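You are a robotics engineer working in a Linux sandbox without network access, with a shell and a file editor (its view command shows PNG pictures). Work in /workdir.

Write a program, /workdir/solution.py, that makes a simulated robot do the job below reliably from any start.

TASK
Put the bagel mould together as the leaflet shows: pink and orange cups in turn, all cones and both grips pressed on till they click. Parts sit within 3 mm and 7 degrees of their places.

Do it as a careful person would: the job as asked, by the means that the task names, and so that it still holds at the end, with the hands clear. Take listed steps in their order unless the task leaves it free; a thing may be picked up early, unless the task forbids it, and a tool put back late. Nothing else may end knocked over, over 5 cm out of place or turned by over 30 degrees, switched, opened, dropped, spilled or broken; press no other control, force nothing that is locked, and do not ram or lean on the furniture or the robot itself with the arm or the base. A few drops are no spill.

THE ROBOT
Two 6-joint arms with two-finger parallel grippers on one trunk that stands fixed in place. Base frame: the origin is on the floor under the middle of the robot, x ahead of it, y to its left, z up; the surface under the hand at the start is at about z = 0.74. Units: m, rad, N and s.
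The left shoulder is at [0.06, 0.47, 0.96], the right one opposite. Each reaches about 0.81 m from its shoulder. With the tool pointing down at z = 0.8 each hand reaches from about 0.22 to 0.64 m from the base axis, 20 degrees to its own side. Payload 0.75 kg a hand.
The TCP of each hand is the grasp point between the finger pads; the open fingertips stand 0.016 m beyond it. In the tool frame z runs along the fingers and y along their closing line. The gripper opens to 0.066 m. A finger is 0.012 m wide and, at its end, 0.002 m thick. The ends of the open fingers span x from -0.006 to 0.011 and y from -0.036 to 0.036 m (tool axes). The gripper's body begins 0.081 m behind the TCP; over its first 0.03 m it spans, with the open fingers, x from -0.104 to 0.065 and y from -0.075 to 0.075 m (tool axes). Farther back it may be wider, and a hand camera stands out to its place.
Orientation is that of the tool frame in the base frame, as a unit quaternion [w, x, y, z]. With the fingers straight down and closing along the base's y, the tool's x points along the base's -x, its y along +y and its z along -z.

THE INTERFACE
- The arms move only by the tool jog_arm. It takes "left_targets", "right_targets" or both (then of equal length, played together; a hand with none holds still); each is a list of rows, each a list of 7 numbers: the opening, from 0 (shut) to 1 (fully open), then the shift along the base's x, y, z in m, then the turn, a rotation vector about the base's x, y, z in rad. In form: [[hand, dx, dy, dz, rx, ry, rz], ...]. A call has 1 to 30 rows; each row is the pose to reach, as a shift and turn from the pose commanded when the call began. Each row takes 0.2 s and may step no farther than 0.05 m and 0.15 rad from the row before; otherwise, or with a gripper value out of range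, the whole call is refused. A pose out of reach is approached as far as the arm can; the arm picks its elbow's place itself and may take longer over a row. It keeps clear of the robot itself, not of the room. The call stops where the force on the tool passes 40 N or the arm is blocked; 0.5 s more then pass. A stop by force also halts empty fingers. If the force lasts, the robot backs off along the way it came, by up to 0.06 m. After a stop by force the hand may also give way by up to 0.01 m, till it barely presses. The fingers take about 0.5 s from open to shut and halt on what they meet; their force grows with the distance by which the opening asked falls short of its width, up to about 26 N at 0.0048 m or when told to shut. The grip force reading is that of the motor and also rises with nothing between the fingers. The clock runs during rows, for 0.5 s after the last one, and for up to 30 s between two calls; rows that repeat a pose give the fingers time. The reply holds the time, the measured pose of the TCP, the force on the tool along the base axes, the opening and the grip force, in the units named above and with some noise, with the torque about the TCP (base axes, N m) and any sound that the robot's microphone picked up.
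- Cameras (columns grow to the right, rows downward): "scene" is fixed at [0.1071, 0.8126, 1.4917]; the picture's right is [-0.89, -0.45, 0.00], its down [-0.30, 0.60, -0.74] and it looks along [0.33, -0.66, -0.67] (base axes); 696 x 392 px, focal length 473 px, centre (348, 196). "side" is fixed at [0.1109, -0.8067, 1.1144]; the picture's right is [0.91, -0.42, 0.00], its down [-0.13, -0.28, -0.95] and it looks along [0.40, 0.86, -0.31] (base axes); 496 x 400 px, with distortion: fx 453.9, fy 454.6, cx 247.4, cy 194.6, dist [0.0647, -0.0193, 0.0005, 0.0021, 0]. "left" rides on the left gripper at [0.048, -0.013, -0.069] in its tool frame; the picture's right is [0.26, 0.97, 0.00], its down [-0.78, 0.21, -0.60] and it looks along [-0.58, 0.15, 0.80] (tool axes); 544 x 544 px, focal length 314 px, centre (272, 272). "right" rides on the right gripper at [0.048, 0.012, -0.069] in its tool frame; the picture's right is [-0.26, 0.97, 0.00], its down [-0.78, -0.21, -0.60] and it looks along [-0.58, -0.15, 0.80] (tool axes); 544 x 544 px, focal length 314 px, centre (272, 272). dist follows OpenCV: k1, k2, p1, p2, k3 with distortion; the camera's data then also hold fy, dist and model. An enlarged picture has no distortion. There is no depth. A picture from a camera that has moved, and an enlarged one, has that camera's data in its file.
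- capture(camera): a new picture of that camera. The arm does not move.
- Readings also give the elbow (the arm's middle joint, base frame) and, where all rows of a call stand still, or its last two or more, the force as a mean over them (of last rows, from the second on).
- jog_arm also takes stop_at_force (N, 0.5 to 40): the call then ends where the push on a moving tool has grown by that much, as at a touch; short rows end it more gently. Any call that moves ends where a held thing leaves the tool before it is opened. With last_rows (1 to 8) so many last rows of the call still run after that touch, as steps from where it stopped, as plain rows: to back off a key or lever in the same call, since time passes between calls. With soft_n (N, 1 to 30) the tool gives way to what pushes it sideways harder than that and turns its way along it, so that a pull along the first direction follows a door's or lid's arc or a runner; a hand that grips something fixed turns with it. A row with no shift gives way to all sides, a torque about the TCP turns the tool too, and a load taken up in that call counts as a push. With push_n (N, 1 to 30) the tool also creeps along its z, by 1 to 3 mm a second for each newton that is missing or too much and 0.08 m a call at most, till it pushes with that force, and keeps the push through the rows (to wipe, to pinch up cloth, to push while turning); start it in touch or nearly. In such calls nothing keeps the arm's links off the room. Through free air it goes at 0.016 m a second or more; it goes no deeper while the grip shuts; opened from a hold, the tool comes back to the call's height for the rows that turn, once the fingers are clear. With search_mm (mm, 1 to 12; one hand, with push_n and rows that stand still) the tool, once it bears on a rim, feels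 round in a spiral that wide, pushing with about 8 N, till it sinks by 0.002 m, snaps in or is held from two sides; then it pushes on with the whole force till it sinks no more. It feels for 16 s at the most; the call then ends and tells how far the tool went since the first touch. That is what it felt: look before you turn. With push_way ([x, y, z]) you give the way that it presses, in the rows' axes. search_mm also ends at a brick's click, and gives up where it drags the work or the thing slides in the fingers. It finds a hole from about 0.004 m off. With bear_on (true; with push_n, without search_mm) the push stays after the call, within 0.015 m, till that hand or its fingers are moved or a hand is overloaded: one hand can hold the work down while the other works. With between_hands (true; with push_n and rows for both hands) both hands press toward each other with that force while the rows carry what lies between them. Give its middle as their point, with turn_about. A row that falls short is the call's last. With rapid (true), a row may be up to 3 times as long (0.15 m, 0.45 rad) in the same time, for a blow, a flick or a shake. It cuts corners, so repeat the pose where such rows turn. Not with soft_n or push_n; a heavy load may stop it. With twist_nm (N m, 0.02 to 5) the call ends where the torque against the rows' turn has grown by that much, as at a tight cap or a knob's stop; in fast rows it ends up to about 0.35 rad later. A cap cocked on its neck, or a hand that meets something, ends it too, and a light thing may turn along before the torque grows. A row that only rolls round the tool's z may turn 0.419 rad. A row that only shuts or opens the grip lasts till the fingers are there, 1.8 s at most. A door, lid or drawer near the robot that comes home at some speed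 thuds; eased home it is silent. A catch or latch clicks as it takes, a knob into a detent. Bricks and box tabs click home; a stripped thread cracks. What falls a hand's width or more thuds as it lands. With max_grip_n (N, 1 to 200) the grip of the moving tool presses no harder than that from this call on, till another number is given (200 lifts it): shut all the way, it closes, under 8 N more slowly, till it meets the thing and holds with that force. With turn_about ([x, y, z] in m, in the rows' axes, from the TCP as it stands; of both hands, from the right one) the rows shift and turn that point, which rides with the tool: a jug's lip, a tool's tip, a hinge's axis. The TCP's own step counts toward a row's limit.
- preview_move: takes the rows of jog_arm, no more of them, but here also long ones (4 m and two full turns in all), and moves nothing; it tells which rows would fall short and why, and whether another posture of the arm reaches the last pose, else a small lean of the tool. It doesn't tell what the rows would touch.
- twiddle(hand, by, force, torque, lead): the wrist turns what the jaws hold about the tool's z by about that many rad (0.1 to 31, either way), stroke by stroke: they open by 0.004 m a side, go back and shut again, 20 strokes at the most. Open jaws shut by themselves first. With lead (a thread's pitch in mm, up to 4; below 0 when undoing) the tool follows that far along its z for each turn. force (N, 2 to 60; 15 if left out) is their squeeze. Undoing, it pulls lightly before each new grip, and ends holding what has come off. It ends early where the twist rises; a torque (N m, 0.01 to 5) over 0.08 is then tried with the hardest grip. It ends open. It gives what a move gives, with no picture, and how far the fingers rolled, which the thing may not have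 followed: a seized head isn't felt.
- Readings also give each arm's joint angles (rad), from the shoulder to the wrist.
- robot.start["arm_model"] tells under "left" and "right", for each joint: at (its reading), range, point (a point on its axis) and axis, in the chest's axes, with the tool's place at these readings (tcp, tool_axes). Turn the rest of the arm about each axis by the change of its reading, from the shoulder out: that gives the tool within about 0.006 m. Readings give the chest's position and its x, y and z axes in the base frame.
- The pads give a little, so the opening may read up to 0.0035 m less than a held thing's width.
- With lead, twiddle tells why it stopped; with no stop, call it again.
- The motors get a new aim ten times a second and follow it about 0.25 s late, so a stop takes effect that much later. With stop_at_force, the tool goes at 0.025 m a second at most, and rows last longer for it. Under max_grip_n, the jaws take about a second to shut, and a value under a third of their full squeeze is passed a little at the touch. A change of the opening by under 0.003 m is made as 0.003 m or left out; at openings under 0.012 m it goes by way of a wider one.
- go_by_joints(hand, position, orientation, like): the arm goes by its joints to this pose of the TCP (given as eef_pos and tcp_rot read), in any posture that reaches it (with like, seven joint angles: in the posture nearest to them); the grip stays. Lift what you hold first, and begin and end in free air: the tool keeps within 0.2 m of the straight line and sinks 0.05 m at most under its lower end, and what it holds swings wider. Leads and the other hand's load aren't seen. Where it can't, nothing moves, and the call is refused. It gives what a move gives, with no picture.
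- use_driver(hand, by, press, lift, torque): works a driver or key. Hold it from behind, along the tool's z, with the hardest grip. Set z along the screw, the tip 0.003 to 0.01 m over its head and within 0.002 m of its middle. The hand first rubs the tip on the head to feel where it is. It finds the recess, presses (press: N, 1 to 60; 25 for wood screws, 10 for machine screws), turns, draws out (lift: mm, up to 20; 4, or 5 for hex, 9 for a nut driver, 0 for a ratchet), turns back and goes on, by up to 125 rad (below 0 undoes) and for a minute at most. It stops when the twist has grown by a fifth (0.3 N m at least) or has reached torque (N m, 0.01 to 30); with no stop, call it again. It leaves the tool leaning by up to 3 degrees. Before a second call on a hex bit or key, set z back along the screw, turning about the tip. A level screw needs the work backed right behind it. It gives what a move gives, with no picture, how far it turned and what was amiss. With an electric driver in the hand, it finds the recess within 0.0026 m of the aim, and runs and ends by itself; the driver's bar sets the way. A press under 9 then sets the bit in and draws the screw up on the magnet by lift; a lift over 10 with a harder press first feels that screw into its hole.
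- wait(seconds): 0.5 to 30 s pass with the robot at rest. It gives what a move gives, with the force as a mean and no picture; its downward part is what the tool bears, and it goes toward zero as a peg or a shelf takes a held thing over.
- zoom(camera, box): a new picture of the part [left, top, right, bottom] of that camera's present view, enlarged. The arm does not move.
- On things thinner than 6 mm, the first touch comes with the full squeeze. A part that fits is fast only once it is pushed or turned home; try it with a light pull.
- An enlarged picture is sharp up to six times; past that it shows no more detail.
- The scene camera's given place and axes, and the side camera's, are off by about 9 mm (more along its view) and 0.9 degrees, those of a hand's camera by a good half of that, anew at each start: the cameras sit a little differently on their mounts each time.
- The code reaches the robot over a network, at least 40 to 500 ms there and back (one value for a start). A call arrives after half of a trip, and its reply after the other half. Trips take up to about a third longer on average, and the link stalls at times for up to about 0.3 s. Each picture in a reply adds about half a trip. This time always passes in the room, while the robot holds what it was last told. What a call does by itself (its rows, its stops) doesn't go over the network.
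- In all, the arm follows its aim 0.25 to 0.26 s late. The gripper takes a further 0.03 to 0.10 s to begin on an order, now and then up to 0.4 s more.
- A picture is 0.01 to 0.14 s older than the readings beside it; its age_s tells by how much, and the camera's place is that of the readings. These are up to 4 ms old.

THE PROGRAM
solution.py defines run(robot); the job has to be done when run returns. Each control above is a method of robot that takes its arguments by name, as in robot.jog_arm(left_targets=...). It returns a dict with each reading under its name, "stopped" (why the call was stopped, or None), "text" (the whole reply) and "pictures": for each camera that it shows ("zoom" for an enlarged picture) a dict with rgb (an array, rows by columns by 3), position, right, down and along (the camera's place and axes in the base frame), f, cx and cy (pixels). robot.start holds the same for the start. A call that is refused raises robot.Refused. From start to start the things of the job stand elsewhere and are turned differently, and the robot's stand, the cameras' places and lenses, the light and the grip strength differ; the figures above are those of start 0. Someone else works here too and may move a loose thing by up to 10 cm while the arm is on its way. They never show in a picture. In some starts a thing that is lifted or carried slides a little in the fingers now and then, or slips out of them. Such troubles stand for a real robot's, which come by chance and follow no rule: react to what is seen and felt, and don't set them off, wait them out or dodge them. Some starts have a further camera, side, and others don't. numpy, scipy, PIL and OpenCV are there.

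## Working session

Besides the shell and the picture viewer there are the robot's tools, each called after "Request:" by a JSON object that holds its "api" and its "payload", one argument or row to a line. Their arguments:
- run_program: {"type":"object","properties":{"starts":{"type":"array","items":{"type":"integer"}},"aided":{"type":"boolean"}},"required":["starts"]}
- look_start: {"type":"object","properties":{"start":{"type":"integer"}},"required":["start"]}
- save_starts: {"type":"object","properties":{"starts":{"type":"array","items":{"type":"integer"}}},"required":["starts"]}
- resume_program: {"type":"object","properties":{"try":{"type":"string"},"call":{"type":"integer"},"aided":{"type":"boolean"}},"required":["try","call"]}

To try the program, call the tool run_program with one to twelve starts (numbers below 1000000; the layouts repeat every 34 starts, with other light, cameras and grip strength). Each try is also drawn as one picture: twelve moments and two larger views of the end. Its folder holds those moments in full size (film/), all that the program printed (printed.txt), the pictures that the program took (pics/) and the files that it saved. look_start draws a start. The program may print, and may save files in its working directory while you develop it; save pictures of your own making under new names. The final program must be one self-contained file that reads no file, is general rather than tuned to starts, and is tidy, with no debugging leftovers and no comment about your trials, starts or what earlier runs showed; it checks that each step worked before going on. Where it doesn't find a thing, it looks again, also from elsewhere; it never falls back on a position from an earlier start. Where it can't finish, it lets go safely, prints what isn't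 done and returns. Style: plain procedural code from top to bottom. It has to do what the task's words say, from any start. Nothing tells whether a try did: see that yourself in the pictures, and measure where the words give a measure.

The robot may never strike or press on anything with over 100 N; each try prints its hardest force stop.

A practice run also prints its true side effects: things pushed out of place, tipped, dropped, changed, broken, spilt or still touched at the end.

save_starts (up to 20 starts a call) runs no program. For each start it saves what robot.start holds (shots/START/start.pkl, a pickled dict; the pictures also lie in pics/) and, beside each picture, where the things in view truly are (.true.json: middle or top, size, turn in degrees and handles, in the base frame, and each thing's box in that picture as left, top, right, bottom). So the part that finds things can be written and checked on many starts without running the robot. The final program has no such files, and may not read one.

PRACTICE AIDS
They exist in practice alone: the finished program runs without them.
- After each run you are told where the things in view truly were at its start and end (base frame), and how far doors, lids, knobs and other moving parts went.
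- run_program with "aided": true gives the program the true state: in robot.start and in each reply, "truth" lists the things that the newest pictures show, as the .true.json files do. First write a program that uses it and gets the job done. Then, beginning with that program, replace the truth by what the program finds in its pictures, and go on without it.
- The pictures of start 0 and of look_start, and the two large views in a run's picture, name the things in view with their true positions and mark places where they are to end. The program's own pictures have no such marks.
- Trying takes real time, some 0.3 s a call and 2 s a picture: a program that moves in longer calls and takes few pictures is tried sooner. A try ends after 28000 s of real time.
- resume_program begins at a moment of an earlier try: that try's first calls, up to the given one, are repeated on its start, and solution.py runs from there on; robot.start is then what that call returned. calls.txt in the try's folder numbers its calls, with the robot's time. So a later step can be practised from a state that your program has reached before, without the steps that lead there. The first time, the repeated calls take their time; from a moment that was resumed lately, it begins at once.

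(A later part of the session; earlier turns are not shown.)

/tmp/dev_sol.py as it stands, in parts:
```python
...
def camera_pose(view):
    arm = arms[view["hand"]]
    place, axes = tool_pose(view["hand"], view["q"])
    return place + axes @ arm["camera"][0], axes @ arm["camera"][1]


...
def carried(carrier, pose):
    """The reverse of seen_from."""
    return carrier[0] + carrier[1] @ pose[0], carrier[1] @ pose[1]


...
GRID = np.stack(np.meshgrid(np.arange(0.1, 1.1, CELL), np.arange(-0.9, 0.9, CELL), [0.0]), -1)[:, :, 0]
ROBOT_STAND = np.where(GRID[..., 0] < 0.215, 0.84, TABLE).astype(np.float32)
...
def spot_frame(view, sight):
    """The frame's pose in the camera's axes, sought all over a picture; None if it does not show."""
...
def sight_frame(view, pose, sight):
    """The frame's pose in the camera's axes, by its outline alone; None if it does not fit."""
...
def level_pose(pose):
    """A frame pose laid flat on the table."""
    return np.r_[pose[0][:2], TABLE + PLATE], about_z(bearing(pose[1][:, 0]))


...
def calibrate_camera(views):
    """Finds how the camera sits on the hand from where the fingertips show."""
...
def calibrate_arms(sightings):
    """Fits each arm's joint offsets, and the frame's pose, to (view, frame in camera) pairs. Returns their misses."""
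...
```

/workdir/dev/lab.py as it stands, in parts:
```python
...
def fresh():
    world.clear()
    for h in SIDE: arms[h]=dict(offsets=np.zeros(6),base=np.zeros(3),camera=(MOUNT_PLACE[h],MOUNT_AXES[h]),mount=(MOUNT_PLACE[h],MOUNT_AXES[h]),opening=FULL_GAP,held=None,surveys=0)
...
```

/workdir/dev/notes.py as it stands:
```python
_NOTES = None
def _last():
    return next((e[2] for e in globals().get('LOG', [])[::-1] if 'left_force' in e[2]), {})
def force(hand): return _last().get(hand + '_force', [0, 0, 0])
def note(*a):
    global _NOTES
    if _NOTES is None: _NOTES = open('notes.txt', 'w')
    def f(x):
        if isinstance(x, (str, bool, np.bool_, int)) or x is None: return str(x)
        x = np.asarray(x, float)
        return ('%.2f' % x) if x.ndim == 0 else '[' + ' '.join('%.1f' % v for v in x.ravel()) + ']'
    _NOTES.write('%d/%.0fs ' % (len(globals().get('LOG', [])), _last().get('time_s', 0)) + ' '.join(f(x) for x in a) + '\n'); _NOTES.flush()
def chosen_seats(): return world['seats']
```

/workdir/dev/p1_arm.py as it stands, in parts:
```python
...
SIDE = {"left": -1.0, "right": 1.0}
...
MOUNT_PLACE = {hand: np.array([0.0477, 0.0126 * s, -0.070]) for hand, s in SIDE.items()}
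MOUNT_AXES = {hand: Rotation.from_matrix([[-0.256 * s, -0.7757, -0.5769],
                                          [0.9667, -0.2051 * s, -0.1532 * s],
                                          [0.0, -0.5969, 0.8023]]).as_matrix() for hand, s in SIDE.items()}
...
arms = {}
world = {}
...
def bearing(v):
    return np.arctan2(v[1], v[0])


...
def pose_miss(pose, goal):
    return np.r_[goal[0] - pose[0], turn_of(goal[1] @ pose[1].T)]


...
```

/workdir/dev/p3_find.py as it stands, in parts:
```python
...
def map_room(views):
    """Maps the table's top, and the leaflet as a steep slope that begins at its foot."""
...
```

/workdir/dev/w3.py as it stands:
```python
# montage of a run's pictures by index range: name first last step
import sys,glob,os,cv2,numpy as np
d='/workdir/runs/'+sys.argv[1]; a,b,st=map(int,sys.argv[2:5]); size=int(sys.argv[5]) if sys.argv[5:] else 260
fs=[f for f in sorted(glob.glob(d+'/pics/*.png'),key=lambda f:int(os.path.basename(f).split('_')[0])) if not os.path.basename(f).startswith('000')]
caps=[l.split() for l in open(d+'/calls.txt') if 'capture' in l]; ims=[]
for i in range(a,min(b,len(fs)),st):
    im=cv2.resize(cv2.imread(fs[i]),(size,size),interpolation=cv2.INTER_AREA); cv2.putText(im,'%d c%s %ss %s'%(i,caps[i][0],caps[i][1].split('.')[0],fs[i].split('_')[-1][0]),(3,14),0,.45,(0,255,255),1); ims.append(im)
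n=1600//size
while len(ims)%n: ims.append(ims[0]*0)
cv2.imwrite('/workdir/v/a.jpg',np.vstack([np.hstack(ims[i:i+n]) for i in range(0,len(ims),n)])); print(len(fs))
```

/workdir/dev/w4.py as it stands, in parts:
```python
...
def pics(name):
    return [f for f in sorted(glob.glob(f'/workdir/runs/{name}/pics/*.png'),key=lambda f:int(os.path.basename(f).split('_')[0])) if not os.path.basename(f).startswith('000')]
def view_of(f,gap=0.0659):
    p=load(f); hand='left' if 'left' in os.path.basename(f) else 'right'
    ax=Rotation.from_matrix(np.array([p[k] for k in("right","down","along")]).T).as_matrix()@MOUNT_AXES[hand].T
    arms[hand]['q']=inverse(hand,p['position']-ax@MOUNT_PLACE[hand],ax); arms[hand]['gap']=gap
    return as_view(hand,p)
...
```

View /workdir/v/a.jpg

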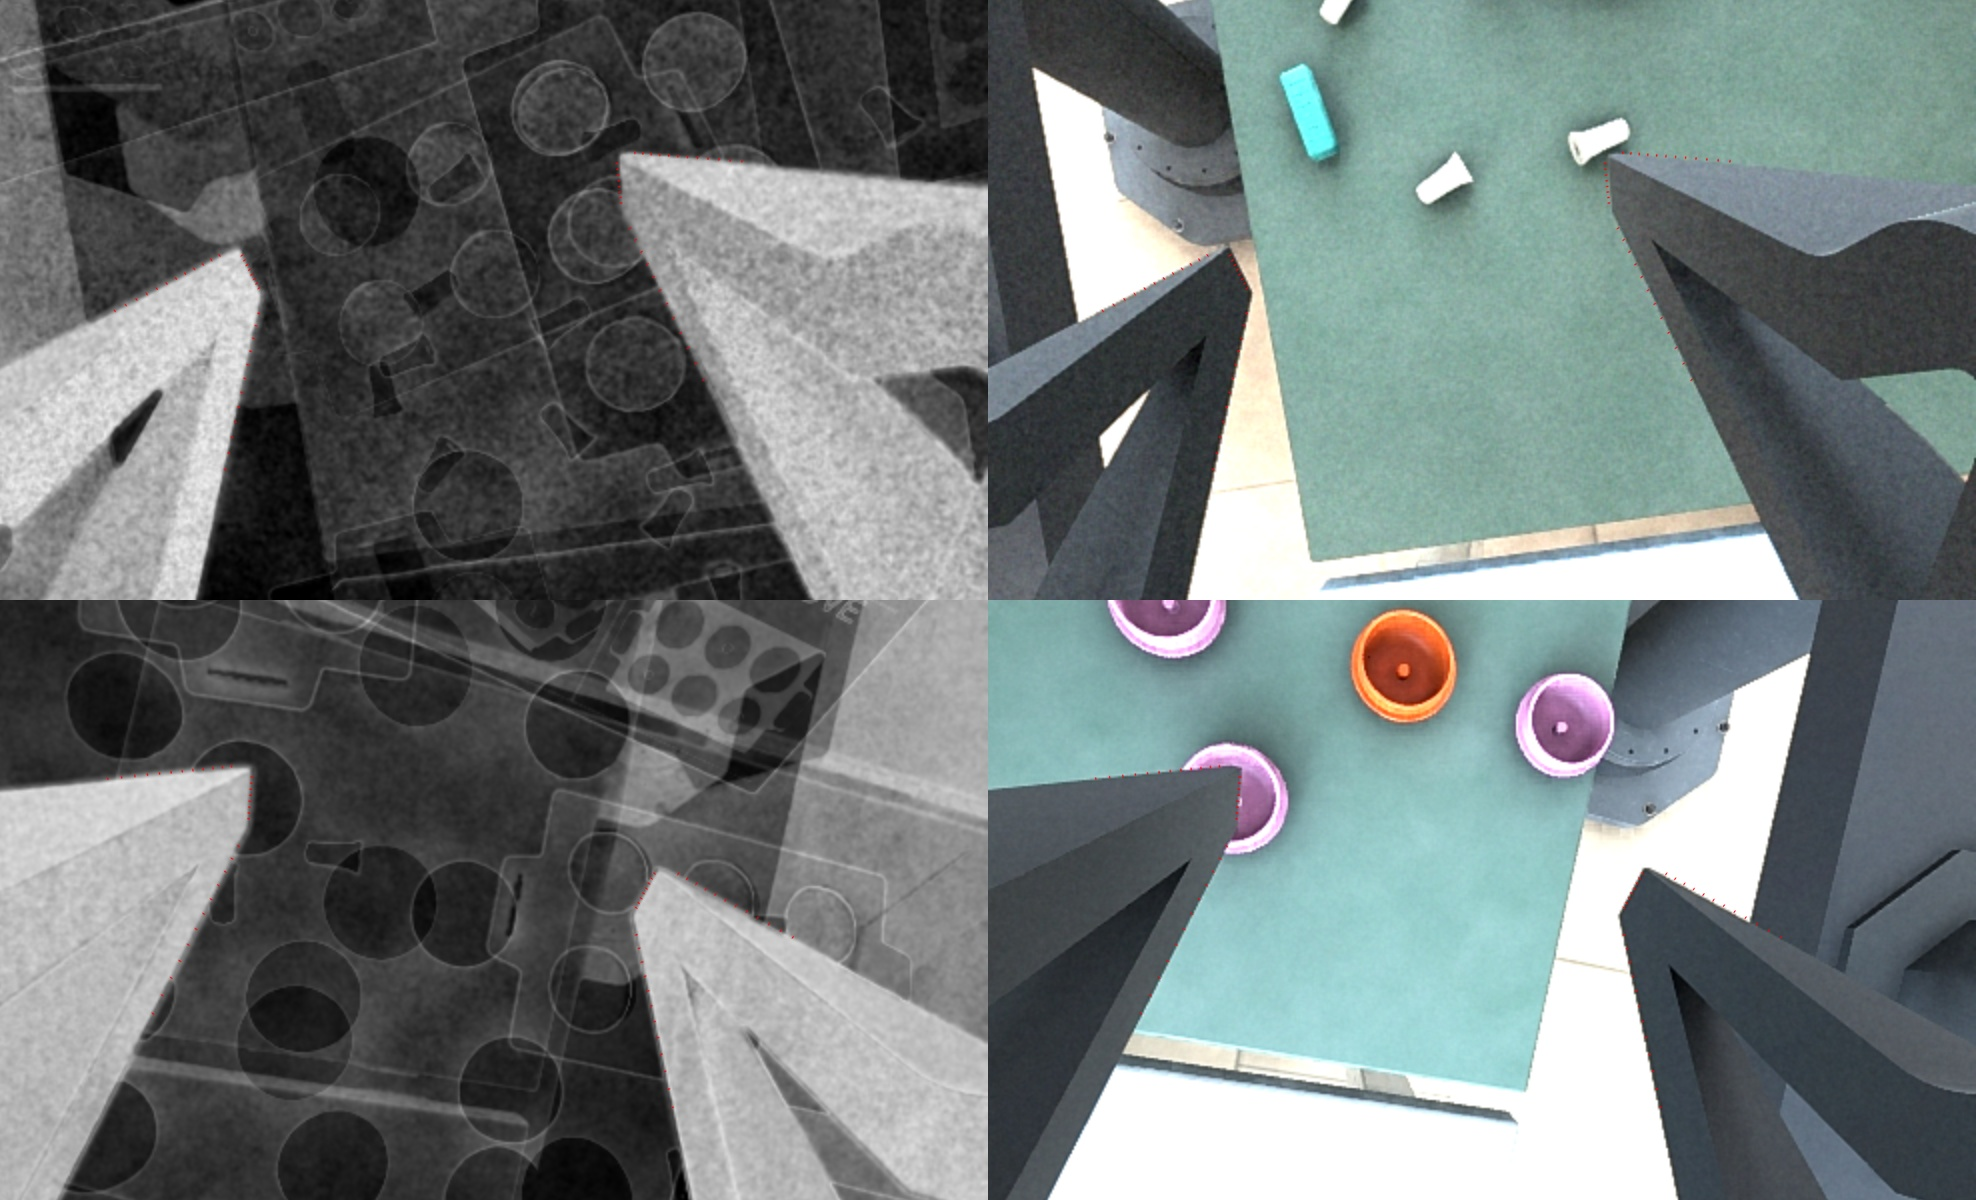

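```bash
cd /workdir/dev; cat > w5.py <<'E'
exec(open('/workdir/dev/w4.py').read().split("if __name__")[0])
def offline_calibration(name,verbose=True):
    fresh(); world.update({"parts": [], "seats": [], "frame": {"kind": "frame", "pose": None}, "room": ROBOT_STAND,"reserved": np.zeros(GRID.shape[:2], np.uint8), "changed at": None})
    fs=pics(name); V=[view_of(f) for f in fs[:16]]; views,closer=V[:8],V[8:]
    calibrate_camera(V[:4]); calibrate_camera(V[4:8]); sightings=[]
    for view in views:
        sighted = spot_frame(view, 0.55)
        if sighted is not None:
            sightings.append((view, sighted)); world["frame"]["pose"] = level_pose(carried(camera_pose(view), sighted))
    calibrate_arms(sightings); map_room(views)
    for view in closer:
        sighted = sight_frame(view, world["frame"]["pose"], 0.38) or spot_frame(view, 0.55)
        sightings += [] if sighted is None else [(view, sighted)]
    m=calibrate_arms(sightings)
    if verbose:
        print(name,(world['frame']['pose'][0]*1000).round(1),np.degrees(bearing(world['frame']['pose'][1][:,0])).round(1),' '.join('%s%d:%.1f'%(v['hand'][0],[i for i,w in enumerate(V) if w is v][0],x) for (v,_),x in zip(sightings,m)))
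        for h in SIDE: print('  ',h,(arms[h]['offsets']*1000).round(),(arms[h]['base']*1000).round(1),(pose_miss((MOUNT_PLACE[h],MOUNT_AXES[h]),arms[h]['camera'])*1000).round(1))
    return V,sightings
if __name__=='__main__':
    for n in sys.argv[1:]: offline_calibration(n)
E
python3 w5.py 024_start147 024_start146 024_start148 024_start140 024_start149; python3 w3.py 024_start147 0 16 1 400
```

```text
024_start147 [ 554.  -102.5  756. ] 96.6 r0:2.4 r2:2.0 r3:1.2 l8:0.5 l9:0.6 l10:0.7 l11:0.4 r12:1.9 r13:6.5 r14:1.1 r15:0.7
   left [  6.   4.   1. -22.  29.  22.] [-0.2  1.7  2.5] [ 1.  -1.4 -3.3  0.9  3.9  3.5]
   right [ -1.  -3.   2.  32.   2. -44.] [ 0.2 -1.7  2.8] [  1.5   3.7 -11.4   9.8  -0.6   2.2]
024_start146 [586.4 -57.  756. ] 87.8 r2:1.2 r3:1.9 l6:0.9 l7:1.0 l8:0.6 l9:0.5 l10:0.6 l11:0.9 r12:0.7 r13:0.7 r14:0.9 r15:0.6
   left [ -2.  -0.   7.  34. -42. 117.] [-0.  -2.2  2.1] [-2.9  3.3 -0.9  2.4  3.5 -9.6]
   right [ -2.  -0.  11. -37.   6.   1.] [0.  2.2 1. ] [-0.5  0.7 -0.4  2.6 -1.5  2.6]
024_start148 [475.7  69.1 756. ] 92.6 r2:3.1 l4:2.6 l6:1.4 l7:1.1 l8:1.0 l9:1.6 l10:0.7 l11:1.8 r12:0.6 r13:1.0 r14:0.6 r15:0.5
   left [ 11.  -3.   9. -15. -26. -11.] [-0.7  1.4 -1.6] [ 1.  -5.8 -2.1 -2.7 -1.8 -2.3]
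   right [-18.  -4.   0.  61.  21. -43.] [ 0.7 -1.4 -0.8] [-4.6 -2.1  2.8  0.3 -2.6  8. ]
024_start140 [408.3  57.3 756. ] 98.4 r2:2.4 r3:2.1 l6:1.0 l7:1.9 l8:0.7 l9:1.2 l10:0.3 l11:0.7 r12:1.4 r13:0.6 r14:1.0 r15:0.4
   left [ -7.   2.   0.  -6.  52. -18.] [ 0.5 -1.3 -1.6] [ 7.7  5.2 -1.9 -2.4  0.1 -2.4]
   right [ 14.  -4.   7. -16.   9.  10.] [-0.5  1.3 -1.9] [-7.3 -0.5  3.7 -5.9 -1.7  6.8]
024_start149 [494.7  -6.2 756. ] 99.8 r2:1.0 r3:2.0 l6:2.1 l7:1.9 l8:0.5 l9:1.2 l10:0.9 l11:1.1 r12:1.1 r13:1.7 r14:0.9 r15:0.4
   left [ -8.  -2.  -6.  40.  40. -89.] [ 0.1 -0.1 -1.3] [-2.9  1.6 11.  -8.7  6.  -1.6]
   right [ -4.  -0.   4.  -0.  39. -34.] [-0.1  0.1 -0.7] [-5.  -5.7  9.6 -0.2  0.7  3.2]
377
```

View /workdir/v/a.jpg

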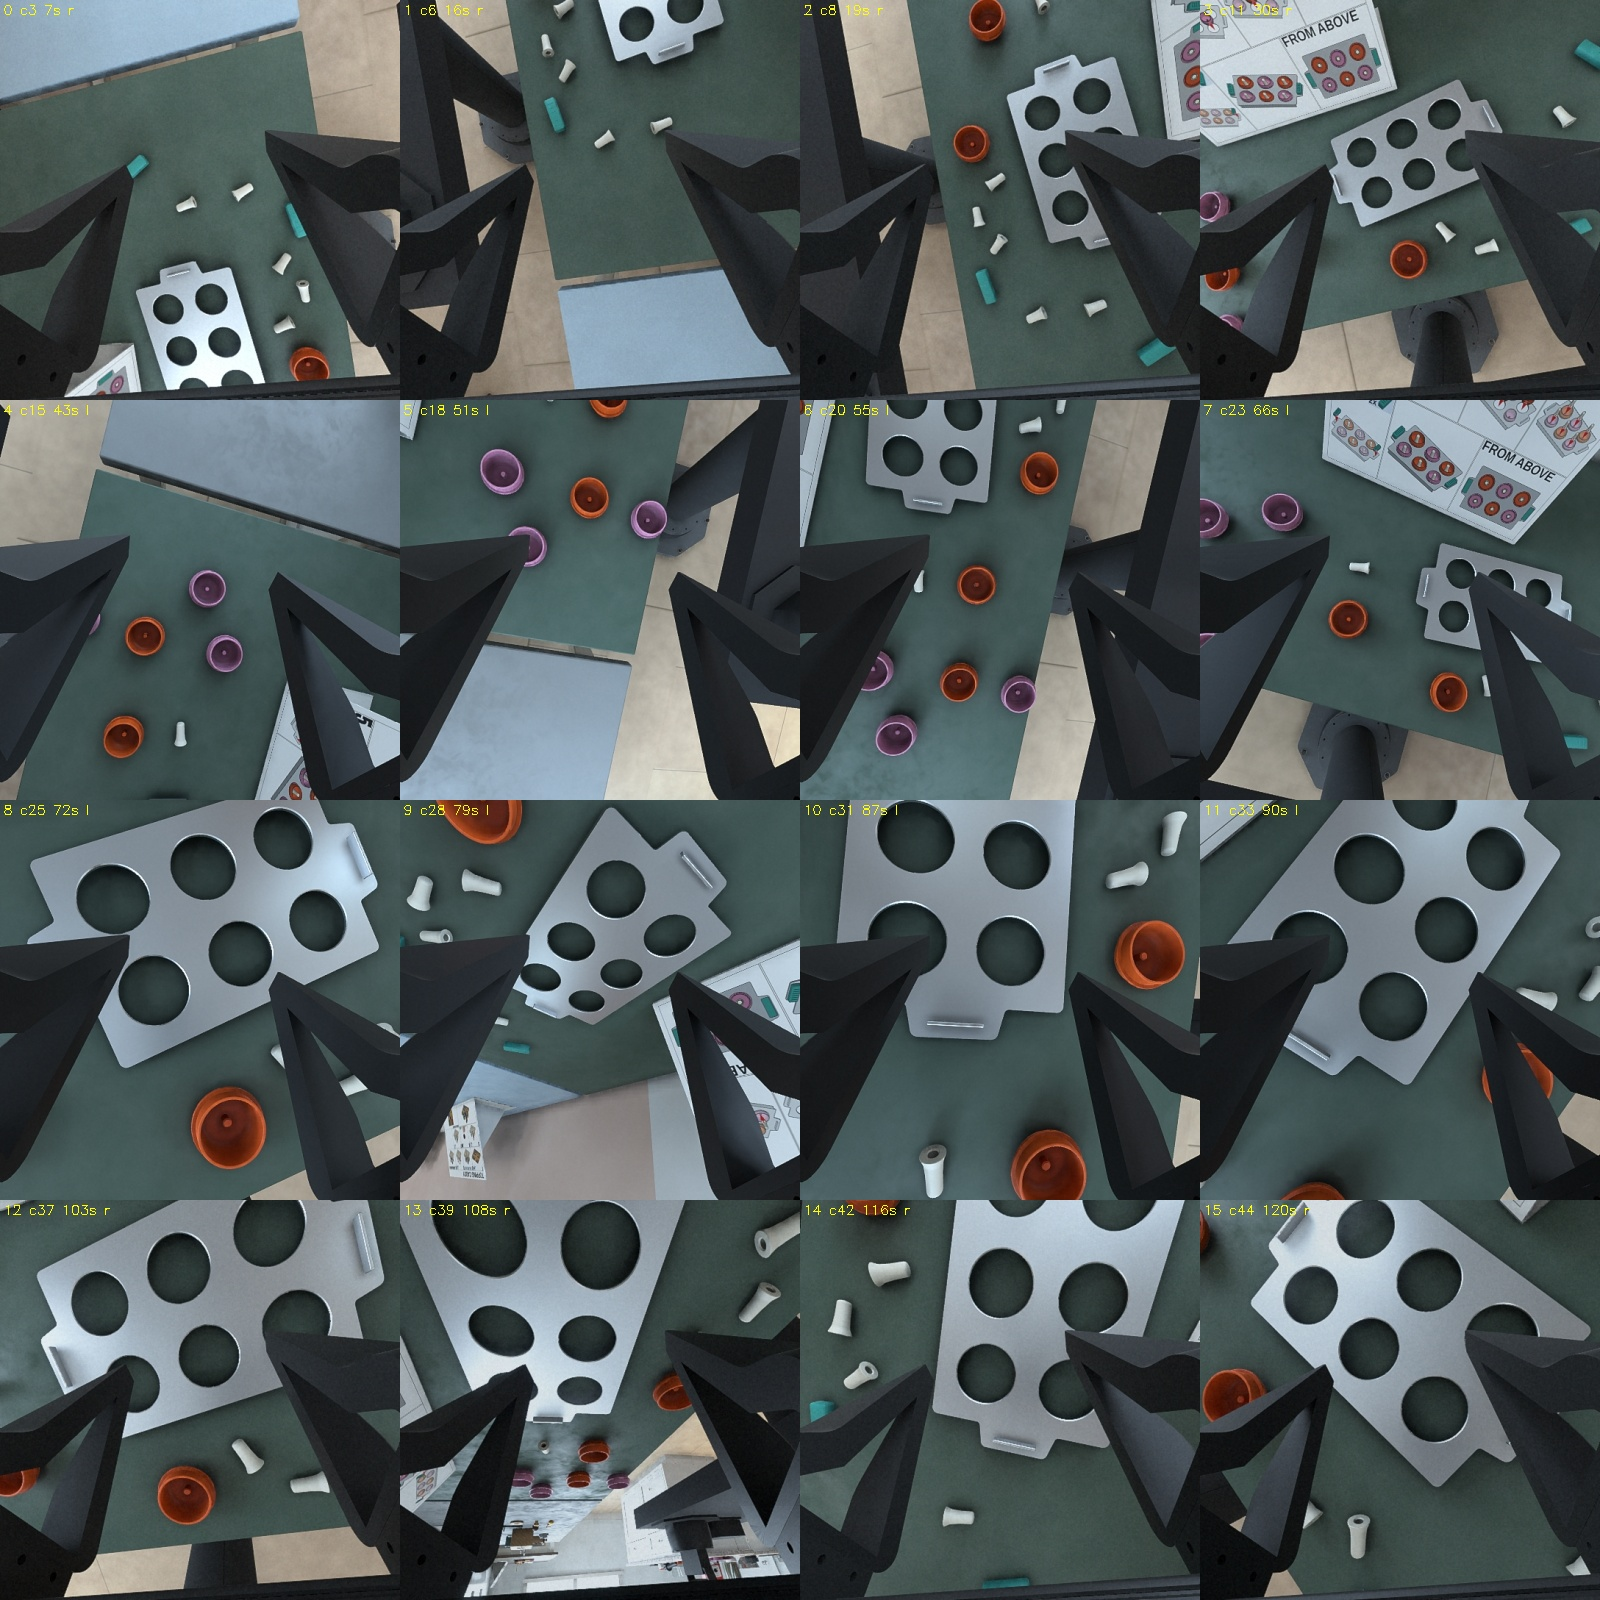

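```bash
cd /workdir/dev; echo 'PATIENCE=620.0' > short.py; ./build.sh 2000 p1_arm.py p2_see.py p3_find.py p4_plan.py p5_job.py notes.py short.py
```

```text
(no output)
```

Request:
{"api": "run_program", "payload": {
  "starts": [147]
}}

```text
start 147: the program ran to its end; ended at 661 s after 362 calls; force stops 0; side effects: none; picture: runs/025_start147/film.png
truly, at the start (base frame, m): mould frame middle [0.558, -0.106, 0.753], turned -84.0 degrees; pink ring cup middle [0.33, 0.33, 0.754], turned -125.0 degrees; orange ring cup middle [0.377, -0.052, 0.754], turned -171.0 degrees; pink ring cup middle [0.525, 0.424, 0.754], turned 154.0 degrees; orange ring cup middle [0.443, 0.152, 0.754], turned -159.0 degrees; pink ring cup middle [0.581, 0.32, 0.754], turned -170.0 degrees; orange ring cup middle [0.44, 0.321, 0.754], turned 116.0 degrees; centre cone middle [0.538, 0.166, 0.748], turned 103.0 degrees; centre cone middle [0.435, -0.377, 0.748], turned -158.0 degrees; centre cone middle [0.541, -0.37, 0.748], turned 13.0 degrees; centre cone middle [0.389, -0.241, 0.748], turned -134.0 degrees; centre cone middle [0.362, -0.183, 0.748], turned 94.0 degrees; centre cone middle [0.407, -0.125, 0.748], turned 26.0 degrees; end grip middle [0.355, -0.313, 0.748], turned -170.0 degrees; end grip middle [0.624, -0.451, 0.748], turned -60.0 degrees
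truly, at the end (base frame, m): mould frame middle [0.561, -0.104, 0.753], turned -84.0 degrees; pink ring cup middle [0.529, -0.191, 0.757], turned -146.0 degrees; orange ring cup middle [0.612, -0.183, 0.757], turned 90.0 degrees; pink ring cup middle [0.511, -0.026, 0.757], turned 173.0 degrees; orange ring cup middle [0.519, -0.108, 0.757], turned -96.0 degrees; pink ring cup middle [0.602, -0.099, 0.757], turned 139.0 degrees; orange ring cup middle [0.595, -0.017, 0.757], turned 8.0 degrees; centre cone middle [0.538, 0.166, 0.748], turned 103.0 degrees; centre cone middle [0.435, -0.377, 0.748], turned -158.0 degrees; centre cone middle [0.541, -0.37, 0.748], turned 13.0 degrees; centre cone middle [0.389, -0.241, 0.748], turned -134.0 degrees; centre cone middle [0.612, -0.183, 0.765], turned -118.0 degrees; centre cone middle [0.407, -0.125, 0.748], turned 26.0 degrees; end grip middle [0.355, -0.313, 0.748], turned -170.0 degrees; end grip middle [0.624, -0.451, 0.748], turned -60.0 degrees
Not done: these seats are empty: cone, cone, cone, cone, cone, grip, grip.
real 532 in calls 506 calls 362 cpu 27
```

```bash
cd /workdir/dev; python3 w5.py 024_start147 025_start147; grep -E "calib|PLAN|FLANGE|gap|down|AIM|in \[|on \[|hold|frame|LOST" ../runs/025_start147/notes.txt | cut -c1-150 | head -90
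```

```text
024_start147 [ 554.  -102.5  756. ] 96.6 r0:2.4 r2:2.0 r3:1.2 l8:0.5 l9:0.6 l10:0.7 l11:0.4 r12:1.9 r13:6.5 r14:1.1 r15:0.7
   left [  6.   4.   1. -22.  29.  22.] [-0.2  1.7  2.5] [ 1.  -1.4 -3.3  0.9  3.9  3.5]
   right [ -1.  -3.   2.  32.   2. -44.] [ 0.2 -1.7  2.8] [  1.5   3.7 -11.4   9.8  -0.6   2.2]
025_start147 [ 553.8 -102.2  756. ] 96.6 r0:2.7 r2:2.1 r3:1.4 l8:0.6 l9:0.5 l10:0.6 l11:0.4 r12:1.4 r13:6.4 r14:0.9 r15:0.6
   left [  5.   3.   3. -21.  29.  23.] [-0.1  1.6  2.4] [ 0.9 -1.3 -3.3  1.2  4.3  3.9]
   right [ -0.  -3.   2.  32.   2. -44.] [ 0.1 -1.6  2.8] [  1.5   3.7 -11.4   9.7  -0.3   2.3]
44/119s calibration [3.3 2.3 1.0 0.6 0.6 0.7 0.4 1.3 5.3 0.7 0.7] 8 [554.5 -101.6 756.0]
44/119s PLAN pink left [575.8 323.6] (0.058, 0.25, 0.0) 0.36 stand [380.0 60.0]
49/141s down [0.3 -1.2 -0.7 -1.2 3.6 -0.3] [1.2 0.7 1.8]
53/147s gap 48.50
55/149s hold [-1.0 0.2 0.8 -2.9 3.7 0.1] 0.95 0.81
57/153s hold [0.0 -0.0 -0.0 -1.5 2.6 0.3] 0.94 0.81
62/161s PLAN pink right [380.0 60.0] (0.058, 0.62, 0.0) 0.35 mount [596.0 -96.8]
65/170s PLAN pink right [338.6 99.1] (0.058, 0.45, 0.0) 0.23 mount [596.0 -96.8]
71/180s down [-0.3 1.9 -1.3 2.1 -3.1 1.6] [-0.1 0.5 1.5]
74/184s gap 53.30
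76/187s FLANGE
79/191s down [-0.2 -0.6 -2.4 -4.3 -0.7 0.5] [-1.7 -4.8 1.7]
82/196s gap 47.70
85/201s hold [2.1 0.3 -2.1 -2.2 5.1 0.2] 0.97 0.80
85/201s frame [0.5 -0.1 -1.0 -0.4 2.0 0.1] 0.78 152.25
87/203s hold [0.1 0.0 -0.2 -0.7 0.7 0.6] 0.94 0.80
87/203s frame [0.4 -0.0 -1.2 0.8 2.2 -1.3] 0.77 123.31
87/203s AIM pink right 598.73 -94.21 753.92 596.94 -96.85 740.96 6.89 -16.17 3.32 0.99 1.69
90/208s in [0.5 0.3 -4.5 3.1 4.6 1.7] [-3.5 -2.9 4.6] False
91/209s in [0.1 0.2 -4.7 2.3 6.4 2.1] [-5.1 -4.1 5.8] False
93/210s hold [0.3 -0.0 -0.2 -0.6 5.7 2.2] 0.93 0.79
93/210s frame [-0.3 -0.3 -1.5 -0.9 1.8 -0.2] 0.79 109.82
93/210s AIM pink right 594.82 -97.15 742.20 596.65 -97.18 740.66 1.53 -1.06 4.18 0.99 1.69
98/218s in [1.7 0.6 -7.5 -6.1 0.6 -0.9] [1.3 0.2 0.8] False
99/219s in [2.2 1.1 -3.8 -4.2 -1.9 0.0] [2.4 0.5 3.1] False
100/220s on [1.1 -1.2 -1.3 -3.7 -4.7 -0.8] [-3.5 -0.6 5.7] False
105/227s frame [-0.5 -0.0 -0.8 1.0 0.3 1.1] 0.65 155.04
105/227s PLAN pink left [322.5 331.8] (0.058, 0.25, 0.0) 0.18 stand [380.0 60.0]
110/240s down [0.9 0.3 0.0 2.9 -4.5 2.5] [-1.2 0.3 2.2]
114/245s gap 48.10
116/248s hold [-0.2 0.2 0.6 -2.1 1.6 0.1] 0.95 0.81
118/251s hold [0.7 -0.1 -0.2 1.5 -0.3 0.2] 0.95 0.79
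124/261s PLAN pink right [380.0 60.0] (0.058, 0.45, 0.0) 0.20 mount [522.8 -189.9]
132/280s down [0.3 2.0 1.3 8.8 -5.8 4.7] [-2.1 -4.6 1.2]
136/285s gap 48.80
139/290s hold [4.0 0.2 -0.1 -1.4 10.9 0.9] 0.97 0.80
139/290s frame [-0.7 -0.7 -1.0 -0.4 -3.5 1.7] 0.88 130.93
141/292s hold [0.0 0.1 -0.2 -0.8 5.1 1.3] 0.96 0.81
141/292s frame [0.0 -0.1 -1.4 0.2 -1.0 -0.0] 0.84 75.63
141/292s AIM pink right 522.13 -188.50 751.82 522.08 -190.69 740.84 6.09 -10.76 -4.46 -0.27 1.69
144/298s in [0.1 0.3 -4.2 -2.1 5.0 3.8] [-1.3 1.4 3.4] False
145/299s in [0.2 0.3 -3.6 -0.1 2.6 2.3] [-5.3 -2.8 4.8] False
146/300s on [-0.8 -0.5 -3.4 -0.9 4.1 1.4] [-7.1 -4.6 9.5] False
148/302s hold [-0.1 0.1 -0.1 -2.8 14.9 4.5] 0.89 0.80
148/302s frame [1.0 0.6 -1.3 0.4 -0.6 2.1] 0.82 68.32
148/302s AIM pink right 522.13 -189.16 744.00 523.01 -190.10 740.92 2.05 -12.97 -6.77 -0.26 1.69
153/309s in [1.1 -0.3 -3.5 4.2 4.4 -0.6] [-2.4 -1.8 4.2] False
154/311s in [0.8 -0.2 -3.6 4.2 5.8 0.9] [-1.2 -1.3 4.3] False
155/312s on [-0.3 -1.1 -4.0 2.3 8.1 0.9] [-5.5 -5.0 7.0] False
157/313s hold [-0.1 -0.0 0.1 -1.4 14.0 5.1] 0.89 0.81
157/313s frame [0.2 0.6 -1.4 0.0 -0.3 -0.1] 0.83 68.44
157/313s AIM pink right 522.38 -189.07 743.62 523.20 -189.48 740.82 -4.16 -9.43 -2.81 -0.26 1.69
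162/321s in [0.3 1.4 -4.2 7.6 2.1 3.3] [-1.9 -1.8 2.6] False
163/322s in [0.4 1.8 -3.2 9.4 1.8 4.0] [-3.6 -2.1 5.6] False
164/324s on [-0.1 2.5 -2.8 5.3 -2.3 3.1] [-6.5 -4.7 10.9] False
169/330s frame [0.3 0.7 -0.9 -1.4 -2.0 0.4] 0.78 126.61
169/330s PLAN pink left [520.5 430.3] (0.058, 0.62, 0.0) 0.38 mount [503.5 -22.8]
176/347s down [0.4 -0.5 -0.7 0.4 2.9 0.6] [-4.0 -1.6 1.1]
179/352s gap 47.40
182/358s hold [-1.2 0.2 0.3 3.8 7.1 -5.7] 0.90 0.78
182/358s frame [0.5 0.9 -0.5 0.9 -0.7 0.1] 0.85 123.04
184/360s hold [-0.0 -0.0 -0.1 4.1 6.8 -4.9] 0.89 0.77
184/360s frame [-0.2 -0.1 -0.7 -0.1 -0.1 -0.0] 0.83 106.61
184/360s AIM pink left 507.12 -24.98 759.40 503.72 -22.04 741.48 -10.10 -9.09 12.25 -1.19 1.69
189/368s in [-1.2 -1.5 -4.8 4.6 1.1 -5.3] [0.0 -0.5 1.5] False
190/370s in [0.5 -2.1 -1.0 -3.5 -3.8 -3.9] [0.1 -1.4 0.7] False
191/371s on [-0.2 -0.9 -0.1 -3.1 -3.0 -0.7] [-6.1 5.5 2.2] False
196/377s frame [0.2 -0.1 -0.3 2.6 0.4 -0.0] 0.80 151.21
196/377s PLAN orange right [374.0 -48.9] (0.058, 0.45, 0.0) 0.20 mount [607.0 -178.1]
202/392s down [1.8 1.0 -1.3 6.3 -4.9 -0.5] [-2.8 -3.0 1.3]
206/397s gap 49.20
209/403s hold [0.8 0.1 -2.4 1.9 -4.6 -3.6] 0.94 0.77
209/403s frame [0.6 -1.1 -0.4 -3.0 -2.0 -2.0] 0.78 127.89
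211/406s hold [0.0 0.0 -0.1 3.0 0.0 -3.9] 0.93 0.77
211/406s frame [-0.1 0.2 -0.4 0.4 -3.0 1.9] 0.76 100.47
211/406s AIM orange right 608.83 -177.51 754.04 607.43 -178.99 741.79 1.68 -3.82 1.25 1.00 1.69
216/414s in [0.9 -1.2 -3.6 4.7 -9.5 -3.9] [-5.9 -2.5 1.2] False
217/415s in [0.6 -1.3 -4.0 4.3 -8.6 -3.9] [-1.1 -0.8 4.2] False
218/416s on [-0.5 -1.4 -3.5 -3.2 -2.4 -10.6] [-1.1 -0.8 6.0] False
220/418s hold [-0.0 0.1 -0.4 2.6 -12.5 -7.1] 0.88 0.76
220/418s frame [0.6 0.2 -0.5 1.2 -3.0 1.7] 0.76 84.34
220/418s AIM orange right 605.76 -178.54 744.10 607.94 -178.83 741.66 -17.91 5.72 -1.25 0.99 1.69
225/426s in [-0.4 -0.3 -7.3 0.4 -5.3 -3.4] [1.2 1.8 1.1] False
226/427s in [1.0 0.2 -3.5 3.6 -12.0 -5.9] [-2.6 -1.5 5.3] False
227/428s on [-0.1 -0.7 -2.9 0.1 2.4 -2.8] [-1.4 -2.3 14.7] False
232/434s frame [0.7 0.8 -0.3 -2.1 -4.2 1.9] 0.77 174.92
232/434s PLAN orange left [431.9 326.9] (0.058, 0.72, 0.0) 1.32 mount [588.0 -12.2]
241/455s down [0.2 0.2 -0.2 0.6 -1.0 -3.2] [-2.4 1.2 1.3]
245/460s gap 46.60
249/472s hold [-0.9 0.0 0.6 -1.0 -3.6 -0.4] 0.79 0.78
```

```bash
cd /workdir/dev; grep capture ../runs/024_start147/calls.txt | awk '$2>2280{print NR-1; exit}'; python3 w3.py 024_start147 236 300 1 200
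```

```text
230
377
```

View /workdir/v/a.jpg

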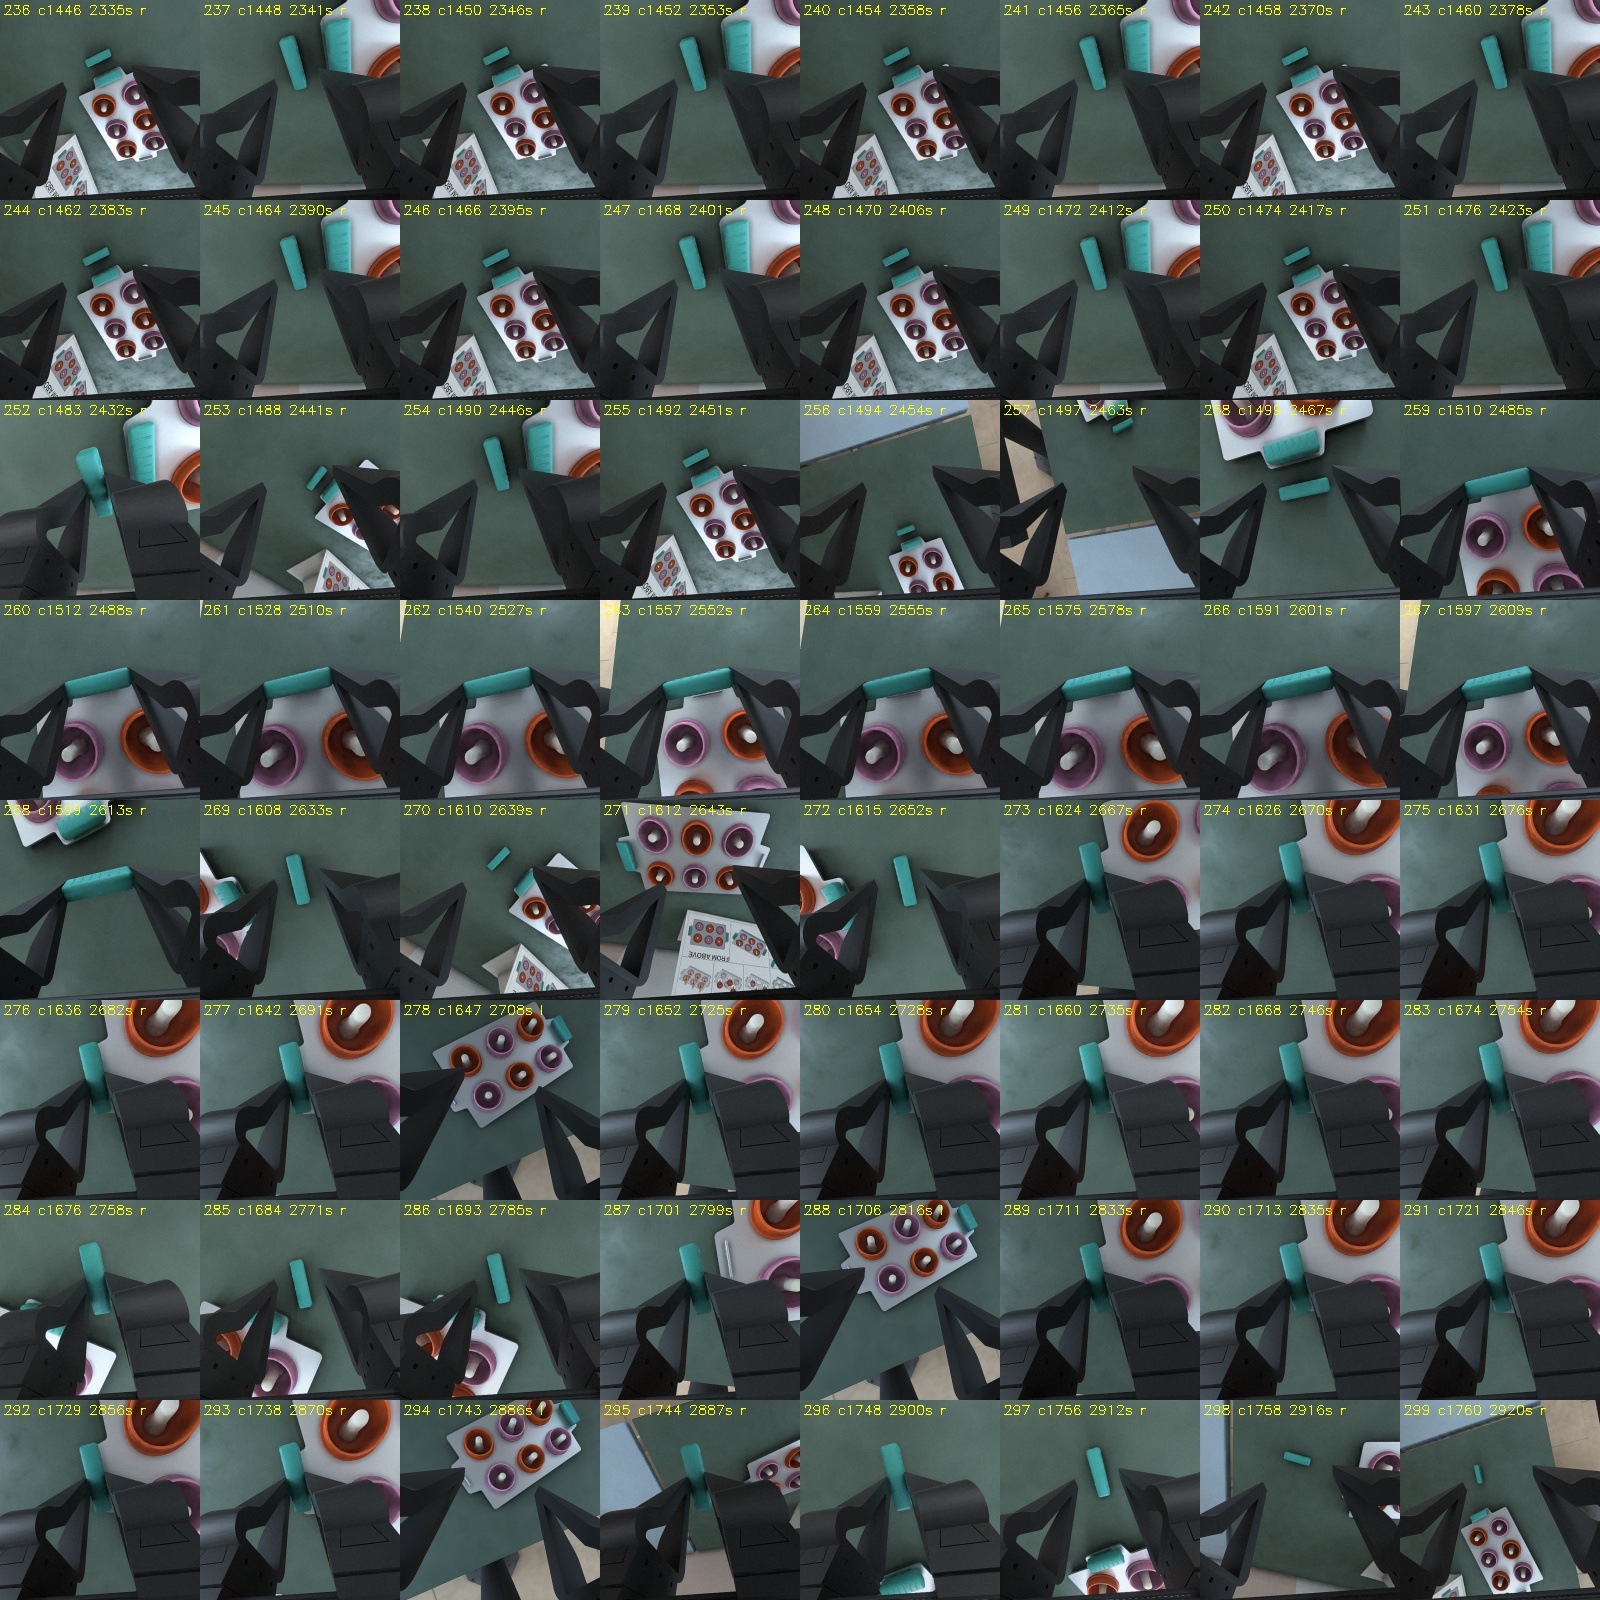

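```bash
cd /workdir/dev; python3 w3.py 024_start147 204 236 1 200; cp /workdir/v/a.jpg /workdir/v/b.jpg;  python3 w3.py 024_start147 76 204 2 200
```

```text
377
377
```

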